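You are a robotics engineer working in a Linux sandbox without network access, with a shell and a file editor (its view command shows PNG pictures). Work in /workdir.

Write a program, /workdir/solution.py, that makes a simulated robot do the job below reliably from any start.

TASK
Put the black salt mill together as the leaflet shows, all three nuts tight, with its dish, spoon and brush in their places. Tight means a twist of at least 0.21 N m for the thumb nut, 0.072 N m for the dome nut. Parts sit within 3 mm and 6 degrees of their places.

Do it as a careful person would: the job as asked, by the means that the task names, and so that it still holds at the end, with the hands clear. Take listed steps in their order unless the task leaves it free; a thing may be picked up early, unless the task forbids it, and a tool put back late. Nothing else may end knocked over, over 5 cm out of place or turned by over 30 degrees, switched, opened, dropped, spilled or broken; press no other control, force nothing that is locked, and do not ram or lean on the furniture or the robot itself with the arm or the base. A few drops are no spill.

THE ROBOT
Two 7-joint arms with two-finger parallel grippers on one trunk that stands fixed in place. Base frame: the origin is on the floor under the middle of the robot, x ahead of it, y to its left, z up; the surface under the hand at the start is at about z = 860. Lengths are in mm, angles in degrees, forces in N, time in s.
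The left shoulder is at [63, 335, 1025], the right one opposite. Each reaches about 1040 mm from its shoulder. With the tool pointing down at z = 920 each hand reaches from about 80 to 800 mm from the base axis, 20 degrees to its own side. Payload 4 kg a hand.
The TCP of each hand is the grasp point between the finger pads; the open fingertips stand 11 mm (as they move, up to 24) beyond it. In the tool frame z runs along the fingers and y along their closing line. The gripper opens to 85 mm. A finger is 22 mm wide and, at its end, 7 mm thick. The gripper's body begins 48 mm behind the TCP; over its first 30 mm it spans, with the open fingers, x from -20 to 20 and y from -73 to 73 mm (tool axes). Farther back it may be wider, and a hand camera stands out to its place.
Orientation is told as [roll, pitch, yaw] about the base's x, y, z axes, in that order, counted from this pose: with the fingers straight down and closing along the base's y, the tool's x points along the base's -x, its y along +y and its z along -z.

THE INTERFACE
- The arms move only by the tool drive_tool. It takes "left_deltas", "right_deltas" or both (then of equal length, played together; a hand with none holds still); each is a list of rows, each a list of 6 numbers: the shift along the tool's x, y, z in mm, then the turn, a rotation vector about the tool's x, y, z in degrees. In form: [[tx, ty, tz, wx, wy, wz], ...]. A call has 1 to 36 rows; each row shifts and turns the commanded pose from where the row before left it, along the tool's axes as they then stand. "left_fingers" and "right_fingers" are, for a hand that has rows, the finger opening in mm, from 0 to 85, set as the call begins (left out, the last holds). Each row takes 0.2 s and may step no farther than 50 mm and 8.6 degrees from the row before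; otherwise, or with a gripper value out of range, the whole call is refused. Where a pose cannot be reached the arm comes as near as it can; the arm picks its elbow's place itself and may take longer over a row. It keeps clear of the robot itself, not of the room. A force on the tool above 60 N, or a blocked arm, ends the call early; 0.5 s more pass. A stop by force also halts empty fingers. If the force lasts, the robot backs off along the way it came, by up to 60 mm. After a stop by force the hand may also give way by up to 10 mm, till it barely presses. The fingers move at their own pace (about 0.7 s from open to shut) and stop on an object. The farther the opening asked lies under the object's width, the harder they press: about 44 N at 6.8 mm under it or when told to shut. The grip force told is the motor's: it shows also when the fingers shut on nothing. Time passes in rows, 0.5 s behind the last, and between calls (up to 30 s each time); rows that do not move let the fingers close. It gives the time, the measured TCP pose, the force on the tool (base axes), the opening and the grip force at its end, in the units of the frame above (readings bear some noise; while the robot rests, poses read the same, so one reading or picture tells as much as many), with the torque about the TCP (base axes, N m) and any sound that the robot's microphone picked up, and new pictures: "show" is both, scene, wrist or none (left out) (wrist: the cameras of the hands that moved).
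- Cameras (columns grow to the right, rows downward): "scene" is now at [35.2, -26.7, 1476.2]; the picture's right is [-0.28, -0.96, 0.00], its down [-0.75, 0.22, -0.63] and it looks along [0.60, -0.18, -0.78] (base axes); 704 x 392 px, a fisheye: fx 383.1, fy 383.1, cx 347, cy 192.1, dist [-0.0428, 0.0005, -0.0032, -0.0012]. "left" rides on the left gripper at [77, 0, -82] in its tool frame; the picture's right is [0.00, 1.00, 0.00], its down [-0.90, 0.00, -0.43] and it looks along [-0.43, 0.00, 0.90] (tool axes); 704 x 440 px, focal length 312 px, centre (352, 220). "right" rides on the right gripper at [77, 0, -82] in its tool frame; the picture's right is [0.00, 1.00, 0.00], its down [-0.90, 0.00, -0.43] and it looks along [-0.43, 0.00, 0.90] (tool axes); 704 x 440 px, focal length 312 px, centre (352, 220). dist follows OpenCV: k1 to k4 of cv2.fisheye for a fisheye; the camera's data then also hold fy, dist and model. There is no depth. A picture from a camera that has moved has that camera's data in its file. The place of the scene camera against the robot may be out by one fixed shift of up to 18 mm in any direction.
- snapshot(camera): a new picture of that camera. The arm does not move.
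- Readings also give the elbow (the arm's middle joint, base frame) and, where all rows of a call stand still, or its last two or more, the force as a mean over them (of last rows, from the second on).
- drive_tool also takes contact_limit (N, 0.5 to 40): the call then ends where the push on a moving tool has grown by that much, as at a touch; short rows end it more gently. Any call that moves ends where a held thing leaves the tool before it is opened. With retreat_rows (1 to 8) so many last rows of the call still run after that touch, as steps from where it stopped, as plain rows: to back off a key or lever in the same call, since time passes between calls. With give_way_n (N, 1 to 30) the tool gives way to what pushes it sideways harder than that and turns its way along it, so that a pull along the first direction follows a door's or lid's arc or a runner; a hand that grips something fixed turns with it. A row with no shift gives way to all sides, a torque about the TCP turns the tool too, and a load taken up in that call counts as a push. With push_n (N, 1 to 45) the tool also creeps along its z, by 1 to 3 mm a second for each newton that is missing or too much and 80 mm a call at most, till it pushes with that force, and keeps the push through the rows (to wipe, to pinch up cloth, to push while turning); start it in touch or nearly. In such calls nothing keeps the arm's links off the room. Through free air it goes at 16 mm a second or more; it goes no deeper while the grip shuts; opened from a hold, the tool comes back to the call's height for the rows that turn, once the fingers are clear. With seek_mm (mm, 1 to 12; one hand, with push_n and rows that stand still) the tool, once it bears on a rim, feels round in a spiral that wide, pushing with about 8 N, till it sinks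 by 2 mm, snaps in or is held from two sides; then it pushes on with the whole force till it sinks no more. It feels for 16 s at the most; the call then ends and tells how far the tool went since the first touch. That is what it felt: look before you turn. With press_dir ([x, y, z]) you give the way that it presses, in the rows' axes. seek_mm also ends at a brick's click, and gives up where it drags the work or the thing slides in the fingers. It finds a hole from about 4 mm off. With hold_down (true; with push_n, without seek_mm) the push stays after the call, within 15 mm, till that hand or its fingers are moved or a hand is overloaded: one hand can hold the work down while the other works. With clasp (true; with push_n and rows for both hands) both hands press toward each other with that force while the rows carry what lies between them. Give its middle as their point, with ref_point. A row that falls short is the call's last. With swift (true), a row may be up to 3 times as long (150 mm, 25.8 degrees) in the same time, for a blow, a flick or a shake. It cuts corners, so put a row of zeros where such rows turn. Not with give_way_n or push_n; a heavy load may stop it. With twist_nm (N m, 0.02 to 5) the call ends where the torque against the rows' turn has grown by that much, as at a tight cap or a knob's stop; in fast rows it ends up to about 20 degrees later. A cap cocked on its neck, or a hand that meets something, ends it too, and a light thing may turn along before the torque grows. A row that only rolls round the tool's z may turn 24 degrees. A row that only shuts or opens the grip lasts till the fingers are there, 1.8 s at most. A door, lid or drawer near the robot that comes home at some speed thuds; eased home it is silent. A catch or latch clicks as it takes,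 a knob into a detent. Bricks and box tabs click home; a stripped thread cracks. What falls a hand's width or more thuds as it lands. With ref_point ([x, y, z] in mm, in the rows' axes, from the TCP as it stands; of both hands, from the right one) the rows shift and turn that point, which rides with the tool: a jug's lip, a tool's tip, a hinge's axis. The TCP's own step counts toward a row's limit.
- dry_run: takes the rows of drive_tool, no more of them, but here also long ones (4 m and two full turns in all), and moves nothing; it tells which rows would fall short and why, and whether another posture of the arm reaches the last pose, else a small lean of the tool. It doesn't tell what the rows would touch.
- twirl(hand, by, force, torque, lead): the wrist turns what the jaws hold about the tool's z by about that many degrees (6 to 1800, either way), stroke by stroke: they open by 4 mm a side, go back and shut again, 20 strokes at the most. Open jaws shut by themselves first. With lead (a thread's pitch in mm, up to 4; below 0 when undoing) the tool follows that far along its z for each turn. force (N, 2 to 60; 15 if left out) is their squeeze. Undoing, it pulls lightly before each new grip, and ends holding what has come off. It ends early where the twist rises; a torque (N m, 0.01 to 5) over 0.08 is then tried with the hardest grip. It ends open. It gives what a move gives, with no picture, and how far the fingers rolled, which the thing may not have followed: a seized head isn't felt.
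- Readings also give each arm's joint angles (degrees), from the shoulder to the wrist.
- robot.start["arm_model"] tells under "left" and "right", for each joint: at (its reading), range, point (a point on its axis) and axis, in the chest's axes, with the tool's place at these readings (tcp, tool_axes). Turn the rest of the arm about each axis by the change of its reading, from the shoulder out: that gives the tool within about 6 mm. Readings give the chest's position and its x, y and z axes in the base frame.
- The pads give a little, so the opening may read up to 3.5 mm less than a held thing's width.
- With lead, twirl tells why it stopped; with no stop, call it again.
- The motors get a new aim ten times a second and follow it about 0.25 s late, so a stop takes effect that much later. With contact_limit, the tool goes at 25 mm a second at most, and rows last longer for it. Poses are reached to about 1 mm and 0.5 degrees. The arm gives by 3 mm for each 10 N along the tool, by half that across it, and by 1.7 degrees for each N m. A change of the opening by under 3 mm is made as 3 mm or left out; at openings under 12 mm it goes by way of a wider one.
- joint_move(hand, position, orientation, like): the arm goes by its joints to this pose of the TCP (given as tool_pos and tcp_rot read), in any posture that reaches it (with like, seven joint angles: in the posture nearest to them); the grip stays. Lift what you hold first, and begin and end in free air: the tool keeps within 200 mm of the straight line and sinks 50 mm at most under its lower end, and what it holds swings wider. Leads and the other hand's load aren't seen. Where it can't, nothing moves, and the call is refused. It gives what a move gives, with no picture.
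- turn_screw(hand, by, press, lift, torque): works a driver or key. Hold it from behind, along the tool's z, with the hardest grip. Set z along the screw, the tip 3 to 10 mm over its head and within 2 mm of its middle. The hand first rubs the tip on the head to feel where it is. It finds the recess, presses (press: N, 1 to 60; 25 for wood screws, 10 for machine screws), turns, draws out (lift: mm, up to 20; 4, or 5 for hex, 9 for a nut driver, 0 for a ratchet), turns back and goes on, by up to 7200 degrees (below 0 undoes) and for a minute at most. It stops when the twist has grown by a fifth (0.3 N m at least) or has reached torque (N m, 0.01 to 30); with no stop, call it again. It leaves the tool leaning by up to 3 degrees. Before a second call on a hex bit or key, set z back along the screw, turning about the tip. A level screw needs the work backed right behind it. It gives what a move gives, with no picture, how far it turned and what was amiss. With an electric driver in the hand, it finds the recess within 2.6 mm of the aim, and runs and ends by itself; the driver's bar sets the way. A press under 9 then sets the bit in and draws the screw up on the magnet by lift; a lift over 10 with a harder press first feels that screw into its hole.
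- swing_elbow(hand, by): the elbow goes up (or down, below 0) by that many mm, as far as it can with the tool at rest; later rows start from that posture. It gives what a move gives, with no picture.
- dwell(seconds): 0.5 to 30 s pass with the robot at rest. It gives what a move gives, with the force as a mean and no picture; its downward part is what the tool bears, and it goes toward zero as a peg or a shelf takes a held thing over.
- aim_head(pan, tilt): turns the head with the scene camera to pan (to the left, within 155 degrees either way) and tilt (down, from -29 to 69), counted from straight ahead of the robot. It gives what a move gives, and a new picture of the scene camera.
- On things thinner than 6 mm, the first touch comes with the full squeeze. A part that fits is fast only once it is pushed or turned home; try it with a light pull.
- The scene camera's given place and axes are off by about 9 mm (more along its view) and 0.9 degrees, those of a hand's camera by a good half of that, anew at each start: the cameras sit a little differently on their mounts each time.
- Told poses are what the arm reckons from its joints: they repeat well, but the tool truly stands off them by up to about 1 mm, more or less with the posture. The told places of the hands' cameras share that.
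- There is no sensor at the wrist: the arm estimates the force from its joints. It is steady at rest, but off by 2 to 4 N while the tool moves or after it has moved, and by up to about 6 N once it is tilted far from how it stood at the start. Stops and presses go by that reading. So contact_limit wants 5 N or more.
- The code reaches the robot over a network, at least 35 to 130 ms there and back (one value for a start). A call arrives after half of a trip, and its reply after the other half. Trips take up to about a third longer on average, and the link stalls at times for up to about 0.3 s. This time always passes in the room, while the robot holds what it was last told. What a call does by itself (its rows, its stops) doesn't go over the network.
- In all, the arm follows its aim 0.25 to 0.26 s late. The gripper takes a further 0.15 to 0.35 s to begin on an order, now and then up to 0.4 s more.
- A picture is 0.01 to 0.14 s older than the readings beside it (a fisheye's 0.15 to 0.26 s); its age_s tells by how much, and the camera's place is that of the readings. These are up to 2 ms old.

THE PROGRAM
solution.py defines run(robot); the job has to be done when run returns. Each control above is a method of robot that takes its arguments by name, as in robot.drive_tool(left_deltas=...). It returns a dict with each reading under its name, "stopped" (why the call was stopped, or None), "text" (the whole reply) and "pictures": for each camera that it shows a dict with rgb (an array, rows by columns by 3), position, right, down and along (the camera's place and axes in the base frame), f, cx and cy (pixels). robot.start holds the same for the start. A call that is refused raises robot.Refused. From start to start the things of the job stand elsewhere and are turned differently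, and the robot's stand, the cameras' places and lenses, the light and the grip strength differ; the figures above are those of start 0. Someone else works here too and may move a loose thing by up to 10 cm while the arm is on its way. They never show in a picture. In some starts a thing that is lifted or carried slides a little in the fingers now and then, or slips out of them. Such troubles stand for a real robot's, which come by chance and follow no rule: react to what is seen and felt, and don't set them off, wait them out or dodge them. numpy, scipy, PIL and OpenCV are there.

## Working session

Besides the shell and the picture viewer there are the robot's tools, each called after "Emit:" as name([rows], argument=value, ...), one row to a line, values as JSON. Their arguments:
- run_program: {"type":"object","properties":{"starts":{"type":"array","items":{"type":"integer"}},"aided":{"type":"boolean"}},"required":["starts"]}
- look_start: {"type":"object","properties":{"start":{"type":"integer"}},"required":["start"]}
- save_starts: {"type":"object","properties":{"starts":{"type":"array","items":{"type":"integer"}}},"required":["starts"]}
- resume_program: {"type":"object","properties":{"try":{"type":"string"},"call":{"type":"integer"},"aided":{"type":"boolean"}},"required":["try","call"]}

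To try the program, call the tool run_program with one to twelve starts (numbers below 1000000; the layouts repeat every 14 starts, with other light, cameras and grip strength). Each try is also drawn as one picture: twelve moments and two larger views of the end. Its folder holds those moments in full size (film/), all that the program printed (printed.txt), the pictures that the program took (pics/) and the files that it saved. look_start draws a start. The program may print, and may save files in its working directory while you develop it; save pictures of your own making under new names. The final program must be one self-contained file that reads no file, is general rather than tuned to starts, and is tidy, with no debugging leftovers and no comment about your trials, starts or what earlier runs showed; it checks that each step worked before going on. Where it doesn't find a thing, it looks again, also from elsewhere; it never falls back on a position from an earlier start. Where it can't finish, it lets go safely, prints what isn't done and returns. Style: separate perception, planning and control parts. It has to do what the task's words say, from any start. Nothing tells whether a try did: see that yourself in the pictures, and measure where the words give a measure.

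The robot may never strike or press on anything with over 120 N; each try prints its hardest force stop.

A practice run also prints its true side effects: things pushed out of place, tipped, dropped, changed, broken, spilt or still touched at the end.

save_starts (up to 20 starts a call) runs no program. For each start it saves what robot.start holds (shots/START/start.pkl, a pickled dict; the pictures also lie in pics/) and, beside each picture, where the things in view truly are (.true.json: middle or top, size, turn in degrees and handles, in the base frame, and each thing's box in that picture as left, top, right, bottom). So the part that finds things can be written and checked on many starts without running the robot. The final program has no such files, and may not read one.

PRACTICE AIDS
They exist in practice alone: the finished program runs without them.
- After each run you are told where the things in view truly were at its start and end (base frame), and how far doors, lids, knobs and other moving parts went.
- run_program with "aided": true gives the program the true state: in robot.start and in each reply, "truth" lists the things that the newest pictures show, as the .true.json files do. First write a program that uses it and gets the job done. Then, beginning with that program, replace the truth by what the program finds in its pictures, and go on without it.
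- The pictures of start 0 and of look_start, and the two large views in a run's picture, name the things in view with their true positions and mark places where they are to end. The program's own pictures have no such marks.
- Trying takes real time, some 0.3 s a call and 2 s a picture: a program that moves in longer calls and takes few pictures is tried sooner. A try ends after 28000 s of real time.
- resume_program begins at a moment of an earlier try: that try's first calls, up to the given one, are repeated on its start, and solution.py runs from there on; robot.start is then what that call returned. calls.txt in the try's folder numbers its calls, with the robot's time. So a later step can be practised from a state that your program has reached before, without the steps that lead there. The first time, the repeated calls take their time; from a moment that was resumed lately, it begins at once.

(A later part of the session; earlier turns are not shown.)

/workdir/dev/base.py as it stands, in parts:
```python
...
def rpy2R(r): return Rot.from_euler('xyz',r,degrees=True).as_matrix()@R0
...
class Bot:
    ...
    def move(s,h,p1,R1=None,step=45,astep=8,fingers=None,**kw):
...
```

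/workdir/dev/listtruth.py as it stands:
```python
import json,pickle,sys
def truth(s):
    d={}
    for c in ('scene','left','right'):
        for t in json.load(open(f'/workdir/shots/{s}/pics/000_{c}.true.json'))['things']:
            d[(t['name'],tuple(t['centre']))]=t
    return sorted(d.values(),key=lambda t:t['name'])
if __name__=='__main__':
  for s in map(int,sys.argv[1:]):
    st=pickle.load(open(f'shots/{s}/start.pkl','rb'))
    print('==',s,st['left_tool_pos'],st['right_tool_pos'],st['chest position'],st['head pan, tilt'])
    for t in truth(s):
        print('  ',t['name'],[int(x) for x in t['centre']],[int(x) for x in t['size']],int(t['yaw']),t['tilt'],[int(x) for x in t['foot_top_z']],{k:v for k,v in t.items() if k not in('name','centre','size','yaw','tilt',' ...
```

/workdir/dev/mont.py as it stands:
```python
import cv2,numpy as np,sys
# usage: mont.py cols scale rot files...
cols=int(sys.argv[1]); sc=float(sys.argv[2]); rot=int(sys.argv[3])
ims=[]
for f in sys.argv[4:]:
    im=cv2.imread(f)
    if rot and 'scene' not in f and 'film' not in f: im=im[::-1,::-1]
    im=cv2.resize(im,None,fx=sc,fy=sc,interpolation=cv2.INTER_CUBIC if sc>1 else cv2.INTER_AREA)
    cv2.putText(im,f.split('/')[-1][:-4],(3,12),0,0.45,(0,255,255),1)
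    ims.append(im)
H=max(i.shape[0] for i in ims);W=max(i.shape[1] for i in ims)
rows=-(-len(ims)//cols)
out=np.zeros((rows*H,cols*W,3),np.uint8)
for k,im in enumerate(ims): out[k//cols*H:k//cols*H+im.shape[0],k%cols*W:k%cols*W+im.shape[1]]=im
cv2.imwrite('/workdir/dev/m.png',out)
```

View /workdir/dev/m2.png

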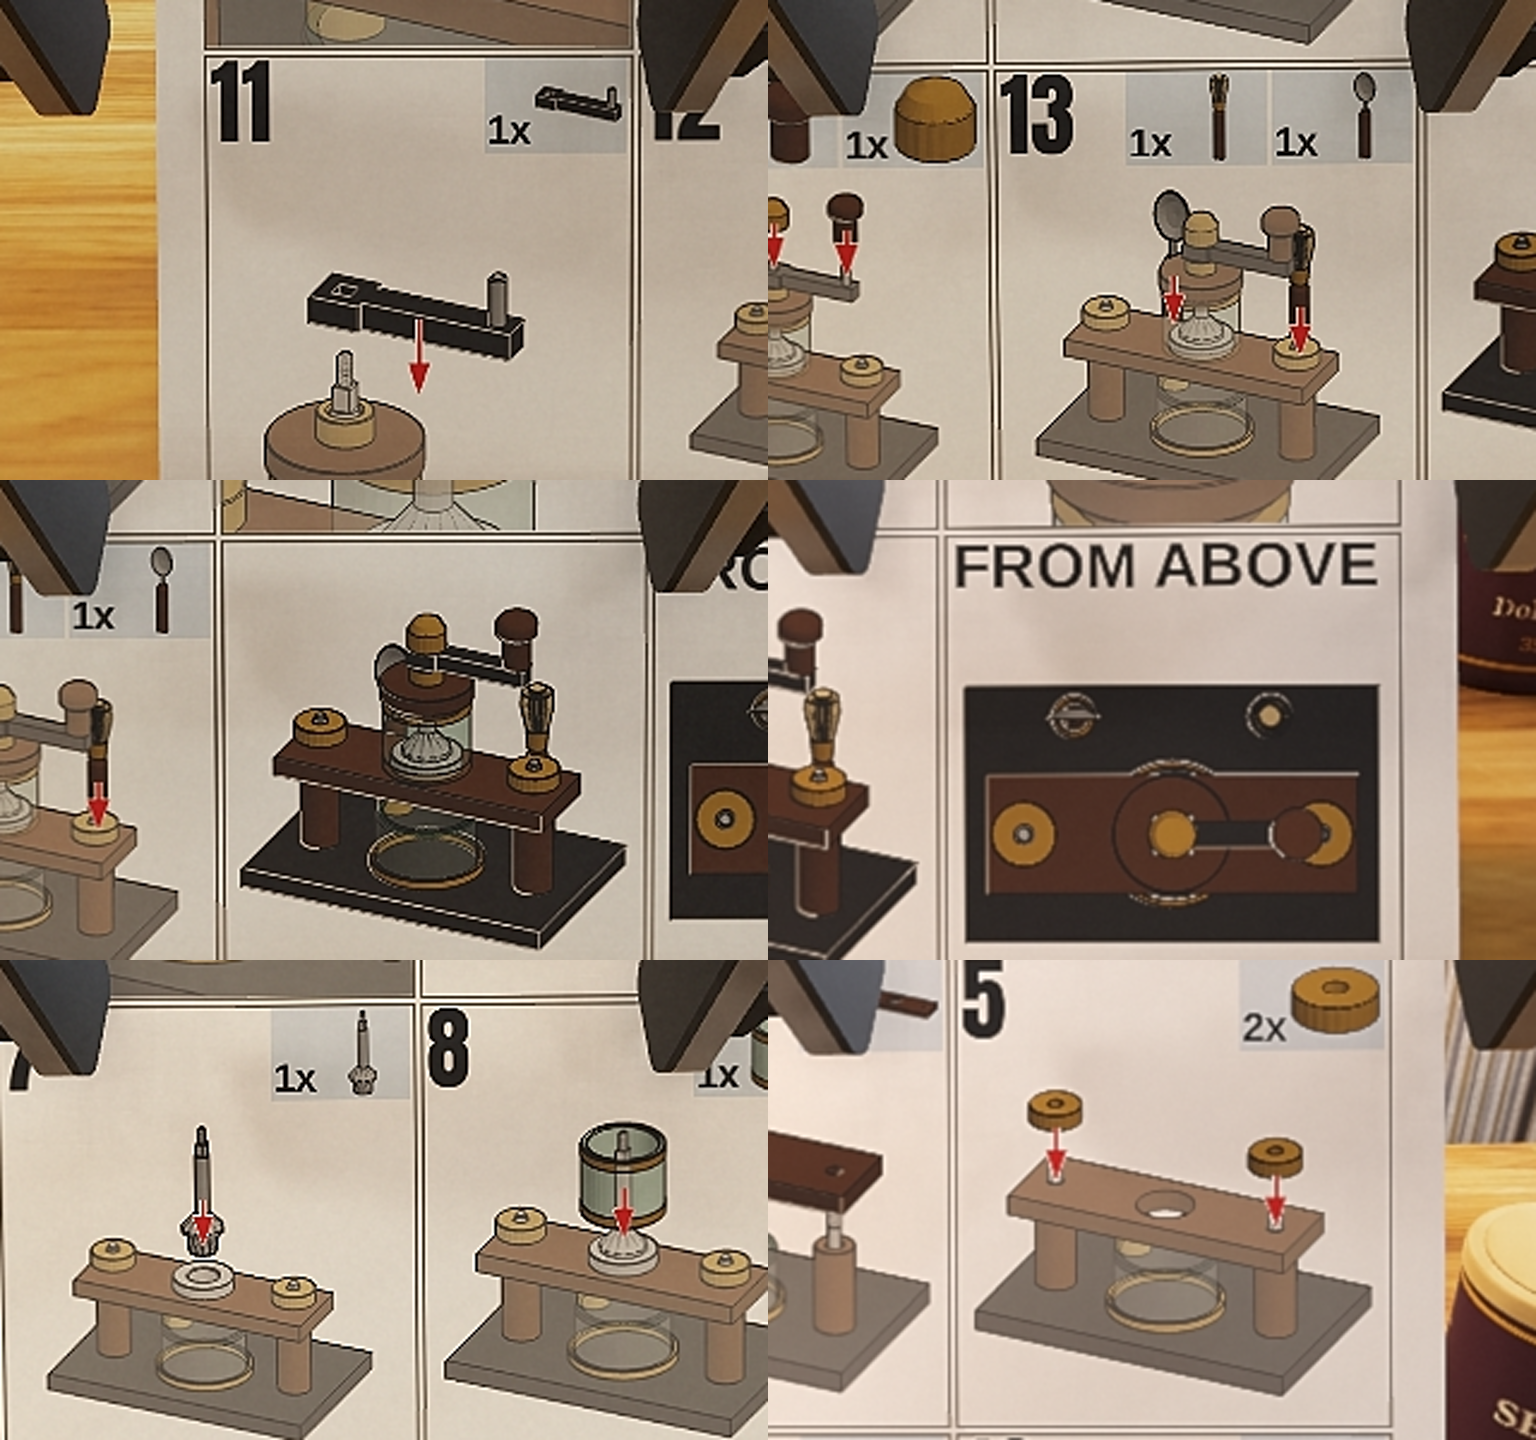

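View /workdir/dev/m.png

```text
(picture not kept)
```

```bash
cd /workdir/runs/004_start15/pics; python3 /workdir/dev/mont.py 2 1.1 1 066_right.png 070_right.png 075_right.png 079_right.png 084_right.png
```

```text
(no output)
```

View /workdir/dev/m.png

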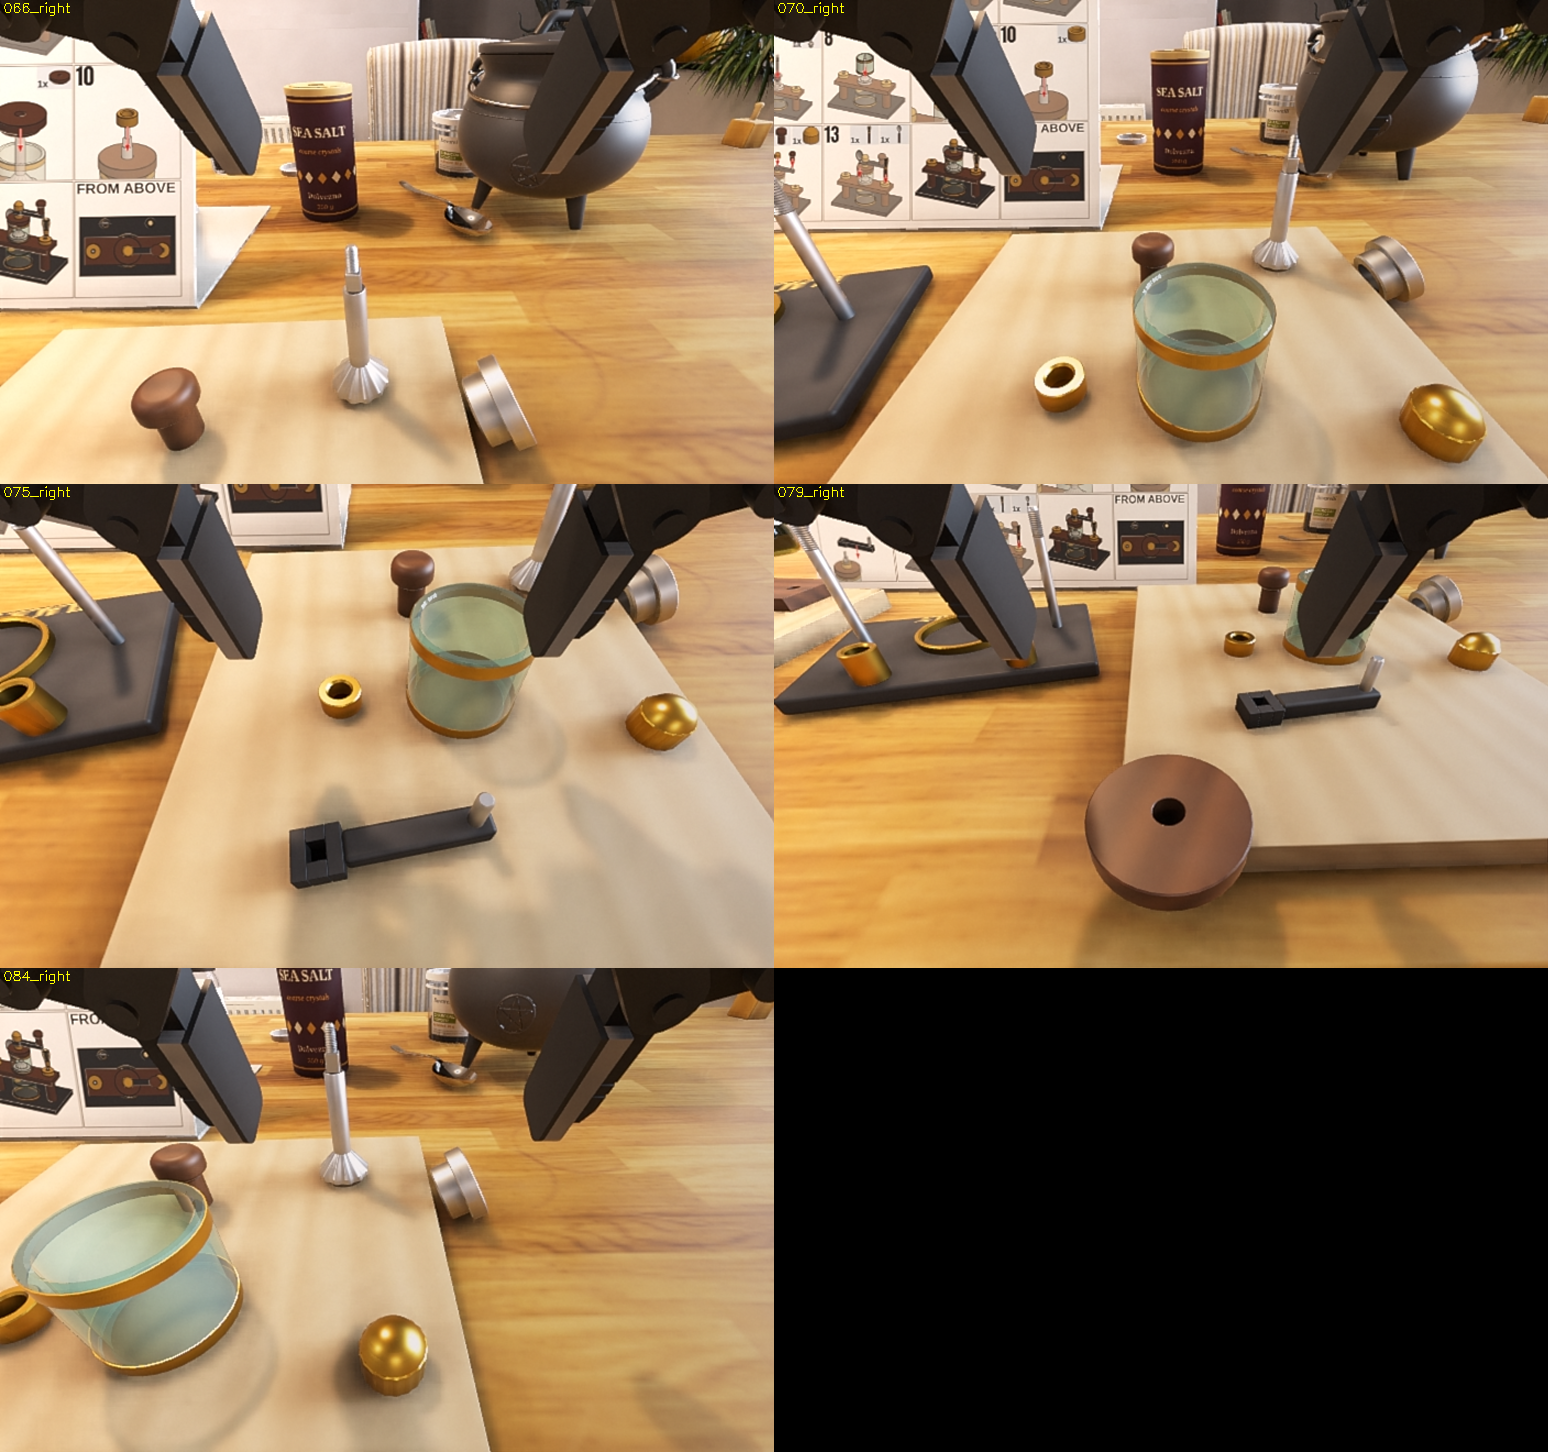

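```bash
cd /workdir
cat > dev/p3.py <<'E'
def ori(yaw,lean,az=0):
    ax=np.array([np.sin(np.radians(az)),-np.cos(np.radians(az)),0])
    return Rot.from_rotvec(ax*lean,degrees=True).as_matrix()@rpy2R([0,0,yaw])
def run(robot):
    b=Bot(robot)
    t0=time.time()
    data=[]
    H={'left':1,'right':-1}
    def home(h):
        s=H[h]
        b.st=robot.joint_move(hand=h,position=[380,s*400,1130],orientation=[0,0,s*135],like=[-60,22,-60,85,20,90,40])
        print('home',b.st[h+'_joint angles'],b.st[h+'_elbow'],b.st['clock'],b.st['stopped'])
    home('left');home('right')
    for h,s in H.items():
        for x,y,z,yaw,lean in [(500,460,1085,90,15),(500,320,1085,90,15),(500,180,1085,90,15),(500,40,1085,90,15),
                               (660,60,1085,180,40),(660,250,1085,180,40),(660,440,1085,180,40),
                               (660,500,1085,270,10),(660,360,1085,270,10),(660,220,1085,270,10),(660,80,1085,270,12),(480,120,1085,180,25),(480,380,1085,180,25)]:
            b.move(h,[x,s*y,z],ori(s*yaw,lean))
            b.st=robot.drive_tool(**{h+'_deltas':[[0]*6]*2},show='wrist')
            p=dict(b.st['pictures'][h]); p['jpg']=cv2.imencode('.png',p.pop('rgb'))[1]
            data.append(dict(hand=h,pic=p,st={k:v for k,v in b.st.items() if k not in('pictures','text')}))
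        home(h)
    pickle.dump(data,open('data.pkl','wb'))
    print('real',time.time()-t0)
E
cat dev/base.py dev/p3.py > solution.py; df -h /workdir | tail -1
```

```text
/dev/vda        252G  1.5G   80G   2% /
```

Emit:
run_program(starts=[13], aided=true)

```text
start 13: the program ran to its end; ended at 104 s after 56 calls; force stops 0; side effects: none; picture: runs/005_start13/film.png
truly, at the start (base frame, mm): mill base middle [641.0, 8.0, 908.0], turned -119.0 degrees; small glass dish middle [658.0, 203.0, 895.0], turned -92.0 degrees; wooden pillar middle [586.0, 283.0, 904.0], turned -89.0 degrees; wooden pillar middle [504.0, 363.0, 904.0], turned 140.0 degrees; wooden bridge middle [769.0, 396.0, 883.0], turned 68.0 degrees; burr ring middle [790.0, -209.0, 888.0], turned 179.0 degrees; burr shaft middle [708.0, -476.0, 870.0], turned -2.0 degrees; glass hopper middle [834.0, -106.0, 885.0], turned 178.0 degrees; hopper cover middle [596.0, -305.0, 886.0], turned 161.0 degrees; spacer ring middle [768.0, -302.0, 883.0], turned 43.0 degrees; iron crank middle [645.0, -197.0, 892.0], turned -177.0 degrees; wooden grip middle [678.0, -344.0, 894.0], turned -121.0 degrees; salt spoon middle [673.0, 357.0, 917.0], turned -92.0 degrees; burr brush middle [671.0, 292.0, 913.0], turned -92.0 degrees; thumb nut middle [606.0, 434.0, 867.0], turned 165.0 degrees; thumb nut middle [539.0, 271.0, 885.0], turned -81.0 degrees
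truly, at the end (base frame, mm): mill base middle [641.0, 8.0, 908.0], turned -119.0 degrees; small glass dish middle [658.0, 203.0, 895.0], turned -92.0 degrees; wooden pillar middle [586.0, 283.0, 904.0], turned -89.0 degrees; wooden pillar middle [504.0, 363.0, 904.0], turned 140.0 degrees; wooden bridge middle [769.0, 396.0, 883.0], turned 68.0 degrees; burr ring middle [790.0, -209.0, 888.0], turned 179.0 degrees; burr shaft middle [708.0, -476.0, 870.0], turned -2.0 degrees; glass hopper middle [834.0, -106.0, 885.0], turned 178.0 degrees; hopper cover middle [596.0, -305.0, 886.0], turned 161.0 degrees; iron crank middle [645.0, -197.0, 892.0], turned -177.0 degrees; wooden grip middle [678.0, -344.0, 894.0], turned -121.0 degrees; salt spoon middle [673.0, 357.0, 917.0], turned -92.0 degrees; burr brush middle [671.0, 292.0, 913.0], turned -92.0 degrees; thumb nut middle [606.0, 434.0, 867.0], turned 165.0 degrees; thumb nut middle [539.0, 271.0, 885.0], turned -81.0 degrees; dome nut middle [660.0, -448.0, 871.0], turned 10.0 degrees
6.8, -18.6, 50.0, 14.4, 85.2, -107.8] [0.2, 2.5, -0.6] 85.2 45.3
left -> [ 660   80 1085] [660.7, 80.3, 1085.3] [11.9, 0.1, -89.7] [20.0, 43.1, -15.4, 37.9, 16.6, 89.6, -119.3] [0.5, 2.4, 1.7] 85.2 47.8
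left -> [ 480  120 1085] [480.0, 121.0, 1084.8] [0.0, 25.0, 179.8] [6.2, 9.4, -34.5, 96.2, 24.6, 58.3, -49.0] [-0.5, 3.5, -0.5] 85.2 51.8
left -> [ 480  380 1085] [481.0, 378.9, 1085.0] [0.1, 24.9, 179.9] [-22.1, -0.9, -11.8, 105.6, -6.0, 50.9, 13.2] [1.2, 1.3, 0.1] 85.2 55.5
home [-72.6, 7.4, -67.2, 87.9, 6.5, 89.1, 50.5] [66.0, 378.9, 1443.0] 60.4 None
right -> [ 500 -460 1085] [500.0, -460.3, 1085.3] [15.0, 0.1, -90.1] [-69.7, 23.9, -72.7, 88.5, 23.8, 69.5, 85.9] [0.7, 0.7, 0.9] 85.2 62.3
right -> [ 500 -320 1085] [499.7, -319.4, 1085.1] [14.9, -0.1, -90.2] [-51.8, 18.4, -71.1, 92.2, 23.4, 68.2, 67.4] [0.3, 0.8, -1.1] 85.2 64.8
right -> [ 500 -180 1085] [499.9, -179.5, 1084.9] [15.0, -0.3, -89.9] [-21.7, 21.2, -63.3, 87.3, 29.7, 72.5, 45.6] [0.9, 0.7, -0.8] 85.2 67.5
right -> [ 500  -40 1085] [500.0, -39.4, 1084.5] [14.7, 0.0, -90.1] [6.7, 30.4, -56.3, 73.8, 37.8, 81.0, 29.0] [0.1, 0.8, -0.6] 85.2 70.0
right -> [ 660  -60 1085] [660.3, -59.6, 1085.8] [0.3, 40.0, -179.6] [16.0, 28.4, -29.0, 78.9, 49.5, 51.6, -61.7] [-0.2, 1.1, -2.1] 85.2 74.2
right -> [ 660 -250 1085] [659.5, -251.1, 1084.8] [-0.3, 40.3, 179.8] [-14.9, 18.9, -34.8, 94.0, 36.3, 35.0, -38.3] [0.8, 1.5, -1.5] 85.2 76.8
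right -> [ 660 -440 1085] [659.7, -438.8, 1084.7] [-0.3, 40.3, 179.8] [-49.3, 23.2, -48.2, 92.4, 20.0, 32.3, -3.4] [1.3, 0.4, -1.2] 85.2 79.5
right -> [ 660 -500 1085] [660.2, -500.0, 1084.0] [-9.8, 0.0, 90.1] [-24.7, 39.6, -19.3, 45.0, 10.4, 87.2, -78.9] [1.3, 1.6, 2.0] 85.2 83.6
right -> [ 660 -360 1085] [659.1, -360.3, 1084.7] [-9.9, 0.3, 89.9] [-11.2, 34.8, -17.7, 53.3, 10.9, 83.3, -93.1] [0.3, 0.7, -0.6] 85.2 86.1
right -> [ 660 -220 1085] [659.5, -220.3, 1084.5] [-9.8, 0.1, 90.0] [3.6, 36.7, -18.1, 50.0, 13.8, 85.2, -107.5] [-0.2, 0.4, 0.3] 85.2 88.5
right -> [ 660  -80 1085] [660.0, -80.8, 1084.1] [-12.0, -0.1, 90.0] [19.1, 42.8, -17.5, 39.0, 17.9, 88.9, -119.7] [1.5, -0.2, -0.5] 85.2 91.3
right -> [ 480 -120 1085] [480.8, -119.9, 1085.4] [0.1, 25.2, -179.9] [7.1, 9.5, -33.8, 96.0, 25.0, 58.4, -49.5] [1.0, 0.8, 0.0] 85.2 95.4
right -> [ 480 -380 1085] [479.8, -379.2, 1085.3] [0.1, 24.8, -179.9] [-21.0, -1.1, -10.9, 105.7, -5.6, 51.0, 12.7] [-0.2, 1.2, -0.7] 85.2 99.0
home [-71.8, 7.7, -67.3, 87.8, 7.1, 89.3, 49.5] [67.0, -380.9, 1443.0] 103.9 None
real 73.6898307800293
```

```bash
cd /workdir/runs/005_start13/pics; python3 /workdir/dev/mont.py 3 0.7 1 $(ls *_left.png | sed -n '2p;4p;5p;7p;9p;11p') $(ls *_right.png | sed -n '2p;4p;6p;10p;12p;13p')
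```

```text
(no output)
```

View /workdir/dev/m.png

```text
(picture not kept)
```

```bash
cd /workdir; cat > dev/ba0.py <<'E'
import pickle,numpy as np,cv2,time,sys
from base import *
from scipy.optimize import least_squares
np.set_printoptions(precision=3,suppress=True,linewidth=150)
D=pickle.load(open(sys.argv[1],'rb'))
for d in D:
    p=d['pic']; h=d['hand']
    d['R']=Rot.from_matrix(np.c_[p['right'],p['down'],p['along']]).as_matrix(); d['p']=np.array(p['position'])
    Rt=rpy2R(d['st'][h+'_tcp_rot'])
    d['rel']=np.r_[Rt.T@(d['p']-d['st'][h+'_tool_pos']),Rot.from_matrix(Rt.T@d['R']).as_euler('zyx',degrees=True)]
    d['rgb']=cv2.imdecode(p['jpg'],1)
for h in('left','right'):
    a=np.array([d['rel'] for d in D if d['hand']==h]); print(h,a.mean(0),a.std(0))
mask=np.full((440,704),255,np.uint8)
for s in (1,-1):
    cv2.fillPoly(mask,[np.array([(352+s*x,y) for x,y in [(85,255),(165,255),(250,330),(360,350),(360,440),(110,440),(85,340)]],np.int32)],0)
t=time.time()
sift=cv2.SIFT_create(1200,contrastThreshold=0.012,enable_precise_upscale=True)
for d in D:
    k,de=sift.detectAndCompute(cv2.cvtColor(d['rgb'],cv2.COLOR_RGB2GRAY),mask)
    d['uv']=np.array([q.pt for q in k]); d['de']=np.sqrt(de/de.sum(1,keepdims=True)); d['sz']=np.array([q.size for q in k])
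print([len(d['uv']) for d in D],time.time()-t)
M=[]
def rays(d,uv):
    r=np.c_[(uv-[352,220])/312.4,np.ones(len(uv))]@d['R'].T; return r/np.linalg.norm(r,axis=1,keepdims=True)
for i,a in enumerate(D):
    for j,b in enumerate(D[:i]):
        if np.linalg.norm(a['p']-b['p'])>330: continue
        S=a['de']@b['de'].T
        best=S.argmax(1); top=np.partition(S,-2,axis=1)[:,-2:]
        ok=((2-2*top[:,1])<0.6*(2-2*top[:,0]))&(S.argmax(0)[best]==np.arange(len(best)))
        ia=np.nonzero(ok)[0]; ib=best[ok]
        ra,rb=rays(a,a['uv'][ia]),rays(b,b['uv'][ib])
        n=np.cross(ra,rb); base=b['p']-a['p']
        e=n@base/np.sqrt(np.sum(np.cross(ra,base)**2,1)+np.sum(np.cross(rb,base)**2,1))
        ok=np.abs(e)<0.08
        for x,y in zip(ia[ok],ib[ok]): M.append((i,j,*a['uv'][x],*b['uv'][y],a['sz'][x]))
M=np.array(M); print(len(M),time.time()-t)
I,J=M[:,0].astype(int),M[:,1].astype(int)
hand=np.array([d['hand']=='right' for d in D]).astype(int)
Rs=np.array([d['R'] for d in D]); Ps=np.array([d['p'] for d in D])
def geo(x):
    g=x[:20].reshape(2,10)[hand]; v=x[20:].reshape(-1,6) if len(x)>20 else np.zeros((len(D),6))
    R=Rs@Rot.from_rotvec(g[:,3:6]+v[:,3:],degrees=True).as_matrix(); P=Ps+np.einsum('nij,nj->ni',Rs,g[:,:3]+v[:,:3])
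    def r(I,uv):
        q=(uv-[352,220]-g[I,8:10])/(312.4+g[I,6:7]); q=q*(1+0.01*g[I,7:8]*(q**2).sum(1,keepdims=True))
        return np.einsum('nij,nj->ni',R[I],np.c_[q,np.ones(len(q))])
    return R,P,r(I,M[:,2:4]),r(J,M[:,4:6]),v
def res(x,free):
    R,P,ra,rb,v=geo(x)
    base=P[J]-P[I]
    ga=np.einsum('nji,nj->ni',R[I],np.cross(rb,base))[:,:2]; gb=np.einsum('nji,nj->ni',R[J],np.cross(ra,base))[:,:2]
    e=312.4*(np.cross(ra,rb)*base).sum(1)/np.sqrt((ga**2).sum(1)+(gb**2).sum(1))
    return np.r_[e,(x[:20].reshape(2,10)[:,6:]*(1-np.array(free))*1000).ravel(),(v*[1,1,1,6,6,6]).ravel()]
def solve(x,free,scales):
    for sc in scales:
        r=res(x,free); Jm=np.array([(res(x+1e-4*e,free)-r)/1e-4 for e in np.eye(len(x))]).T
        w=np.ones(len(r)); w[:len(M)]=1/(1+(r[:len(M)]/sc)**2)
        x=x-np.linalg.solve(Jm.T@(Jm*w[:,None]),Jm.T@(w*r))
    print(free,len(x),np.median(np.abs(res(x,free)[:len(M)]))); print(x[:20].reshape(2,10))
    R,P,ra,rb,v=geo(x); n=np.cross(ra,rb); s=(np.cross(P[J]-P[I],rb)*n).sum(1)/(n**2).sum(1); X=P[I]+s[:,None]*ra
    ok=(np.abs(X[:,2]-860)<4)&(np.abs(r[:len(M)])<.5); A=np.c_[np.ones(ok.sum()),(X[ok,0]-600)/100,X[ok,1]/100]; print('table',ok.sum(),np.linalg.lstsq(A,X[ok,2],rcond=None)[0],np.median(X[ok,2]))
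    return x
x=solve(np.zeros(20),[0,0,0,0],[10,5,2,1,.5,.4,.4])
x1=solve(np.r_[x,np.zeros(6*len(D))],[0,0,0,0],[.4]*4)
print(x1[20:].reshape(-1,6).std(0))
solve(x1,[1,0,0,0],[.4]*4)
solve(x1,[1,1,1,1],[.4]*4)
solve(x,[1,1,1,1],[.4]*6)
E
cd dev; python3 ba0.py ../runs/005_start13/data.pkl
```

```text
left [ 77.213  -0.067 -81.129  89.961 -25.476  -0.012] [0.345 0.65  0.237 0.027 0.048 0.046]
right [ 76.818   0.526 -82.314  89.983 -25.465  -0.009] [0.969 0.697 0.172 0.022 0.037 0.048]
[956, 970, 969, 984, 1074, 1040, 1035, 990, 976, 951, 1016, 1038, 1041, 782, 810, 827, 841, 914, 797, 863, 714, 689, 699, 721, 844, 869] 1.5710082054138184
7655 2.0500648021698
[0, 0, 0, 0] 20 0.32023608746621923
[[ 1.905  4.706 -5.983  0.489 -0.63  -0.424  0.     0.    -0.    -0.   ]
 [ 1.208 -1.21   3.642  0.116 -0.34   0.286  0.    -0.    -0.    -0.   ]]
table 2342 [860.195   0.019   0.024] 860.2459042300841
[0, 0, 0, 0] 176 0.20520994559958997
[[ 1.712  4.893 -6.301  0.509 -0.616 -0.466  0.     0.    -0.    -0.   ]
 [ 0.931 -0.857  3.261  0.113 -0.298  0.314  0.    -0.     0.    -0.   ]]
table 2520 [860.515   0.008  -0.012] 860.4890341364796
[0.18  0.235 0.142 0.033 0.032 0.029]
[1, 0, 0, 0] 176 0.20364303479881013
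[[ 1.728  4.948 -7.374  0.502 -0.62  -0.467  0.912 -0.    -0.    -0.   ]
 [ 0.884 -0.859  1.299  0.092 -0.288  0.317  1.816 -0.     0.     0.   ]]
table 2510 [860.691  -0.05    0.006] 860.7134554652524
[1, 1, 1, 1] 176 0.20409704854420474
[[ 1.348  4.807 -6.948  0.531 -0.643 -0.466  0.845 -0.048 -0.531 -0.185]
 [ 0.972 -0.732  1.239  0.091 -0.284  0.33   2.026 -0.128  0.117  0.233]]
table 2521 [860.414  -0.067  -0.016] 860.3211672315474
[1, 1, 1, 1] 20 0.3032866115874783
[[ 1.537  5.041 -7.397  0.483 -0.686 -0.428  1.351 -0.04  -0.724  0.311]
 [ 0.627 -0.958  1.673  0.141 -0.309  0.304  1.657 -0.189 -0.426  0.059]]
table 2357 [860.124  -0.035  -0.005] 860.0771229401362
```

```bash
cd /workdir/dev; python3 - <<'E'
import pickle,numpy as np
from base import *
np.set_printoptions(precision=2,suppress=True,linewidth=150)
D=pickle.load(open('../runs/005_start13/data.pkl','rb'))
for h in ('left','right'):
    A=[];b=[]
    for d in D:
        if d['hand']!=h: continue
        Rt=rpy2R(d['st'][h+'_tcp_rot']); e=d['pic']['position']-np.array(d['st'][h+'_tool_pos'])
        A.append(np.c_[Rt,np.eye(3)]); b.append(e)
    A=np.vstack(A); b=np.concatenate(b); x=np.linalg.lstsq(A,b,rcond=None)[0]; print(h,x,(A@x-b).std())
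for s in (0,1,2,3,13,14,15,27):
    st=pickle.load(open(f'../shots/{s}/start.pkl','rb'))
    print(s,[st['pictures'][h]['position']-st[h+'_tool_pos']-rpy2R(st[h+'_tcp_rot'])@[77,0,-82] for h in('left','right')])
E
```

```text
left [ 76.97  -0.1  -81.6    0.89  -0.05  -0.17] 0.13314824203362688
right [ 76.92   0.05 -82.05  -0.4   -1.23   0.13] 0.14237444916856373
0 [array([-0.1,  0.9, -0.6]), array([ 1.  , -0.37, -0.1 ])]
1 [array([ 0.1 , -0.64, -0.7 ]), array([-0.6,  0.3, -0.1])]
2 [array([-0.2, -0.1, -0.8]), array([ 0.26,  0.71, -0.23])]
3 [array([-0.1 ,  0.41, -0.6 ]), array([ 0.84,  0.59, -0.07])]
13 [array([ 0.8 ,  0.07, -0.7 ]), array([-0.4 , -0.96,  0.1 ])]
14 [array([-0.6,  0.5, -0.7]), array([ 1.11,  1.12, -0.17])]
15 [array([-0.61,  0.03, -0.23]), array([0.2, 0.7, 0.1])]
27 [array([-0.06,  0.82, -0.67]), array([ 0.64, -0.6 , -0.27])]
```

```bash
cd /workdir
cat > dev/p3.py <<'E'
sys.stdout=open('log.txt','w')
def ori(yaw,lean,az=0):
    ax=np.array([np.sin(np.radians(az)),-np.cos(np.radians(az)),0])
    return Rot.from_rotvec(ax*lean,degrees=True).as_matrix()@rpy2R([0,0,yaw])
H={'left':1,'right':-1}
data=[]
def home(b,h):
    s=H[h]
    b.st=b.r.joint_move(hand=h,position=[380,s*400,1130],orientation=[0,0,s*135],like=[-60,22,-60,85,20,90,40])
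def shot(b,h,tag):
    b.st=b.r.drive_tool(**{h+'_deltas':[[0]*6]*2},show='wrist')
    p=dict(b.st['pictures'][h]); p['jpg']=cv2.imencode('.png',p.pop('rgb'))[1]
    data.append(dict(hand=h,pic=p,tag=tag,st={k:v for k,v in b.st.items() if k not in('pictures','text')}))
def survey(b):
    home(b,'left');home(b,'right')
    for h,s in H.items():
        for x,ys,yaw,lean in [(500,(420,250,80),90,15),(660,(70,260,450),180,40),(640,(500,330,150),270,10),(470,(130,390),180,25)]:
            for y in ys:
                b.move(h,[x,s*y,1085],ori(s*yaw,lean)); shot(b,h,'survey')
        home(b,h)
E
cat > dev/p3b.py <<'E'
def run(robot):
    b=Bot(robot)
    survey(b)
    pickle.dump(data,open('data.pkl','wb'))
    sys.stdout.flush()
E
cat dev/base.py dev/p3.py dev/p3b.py > solution.py
```

```text
(no output)
```

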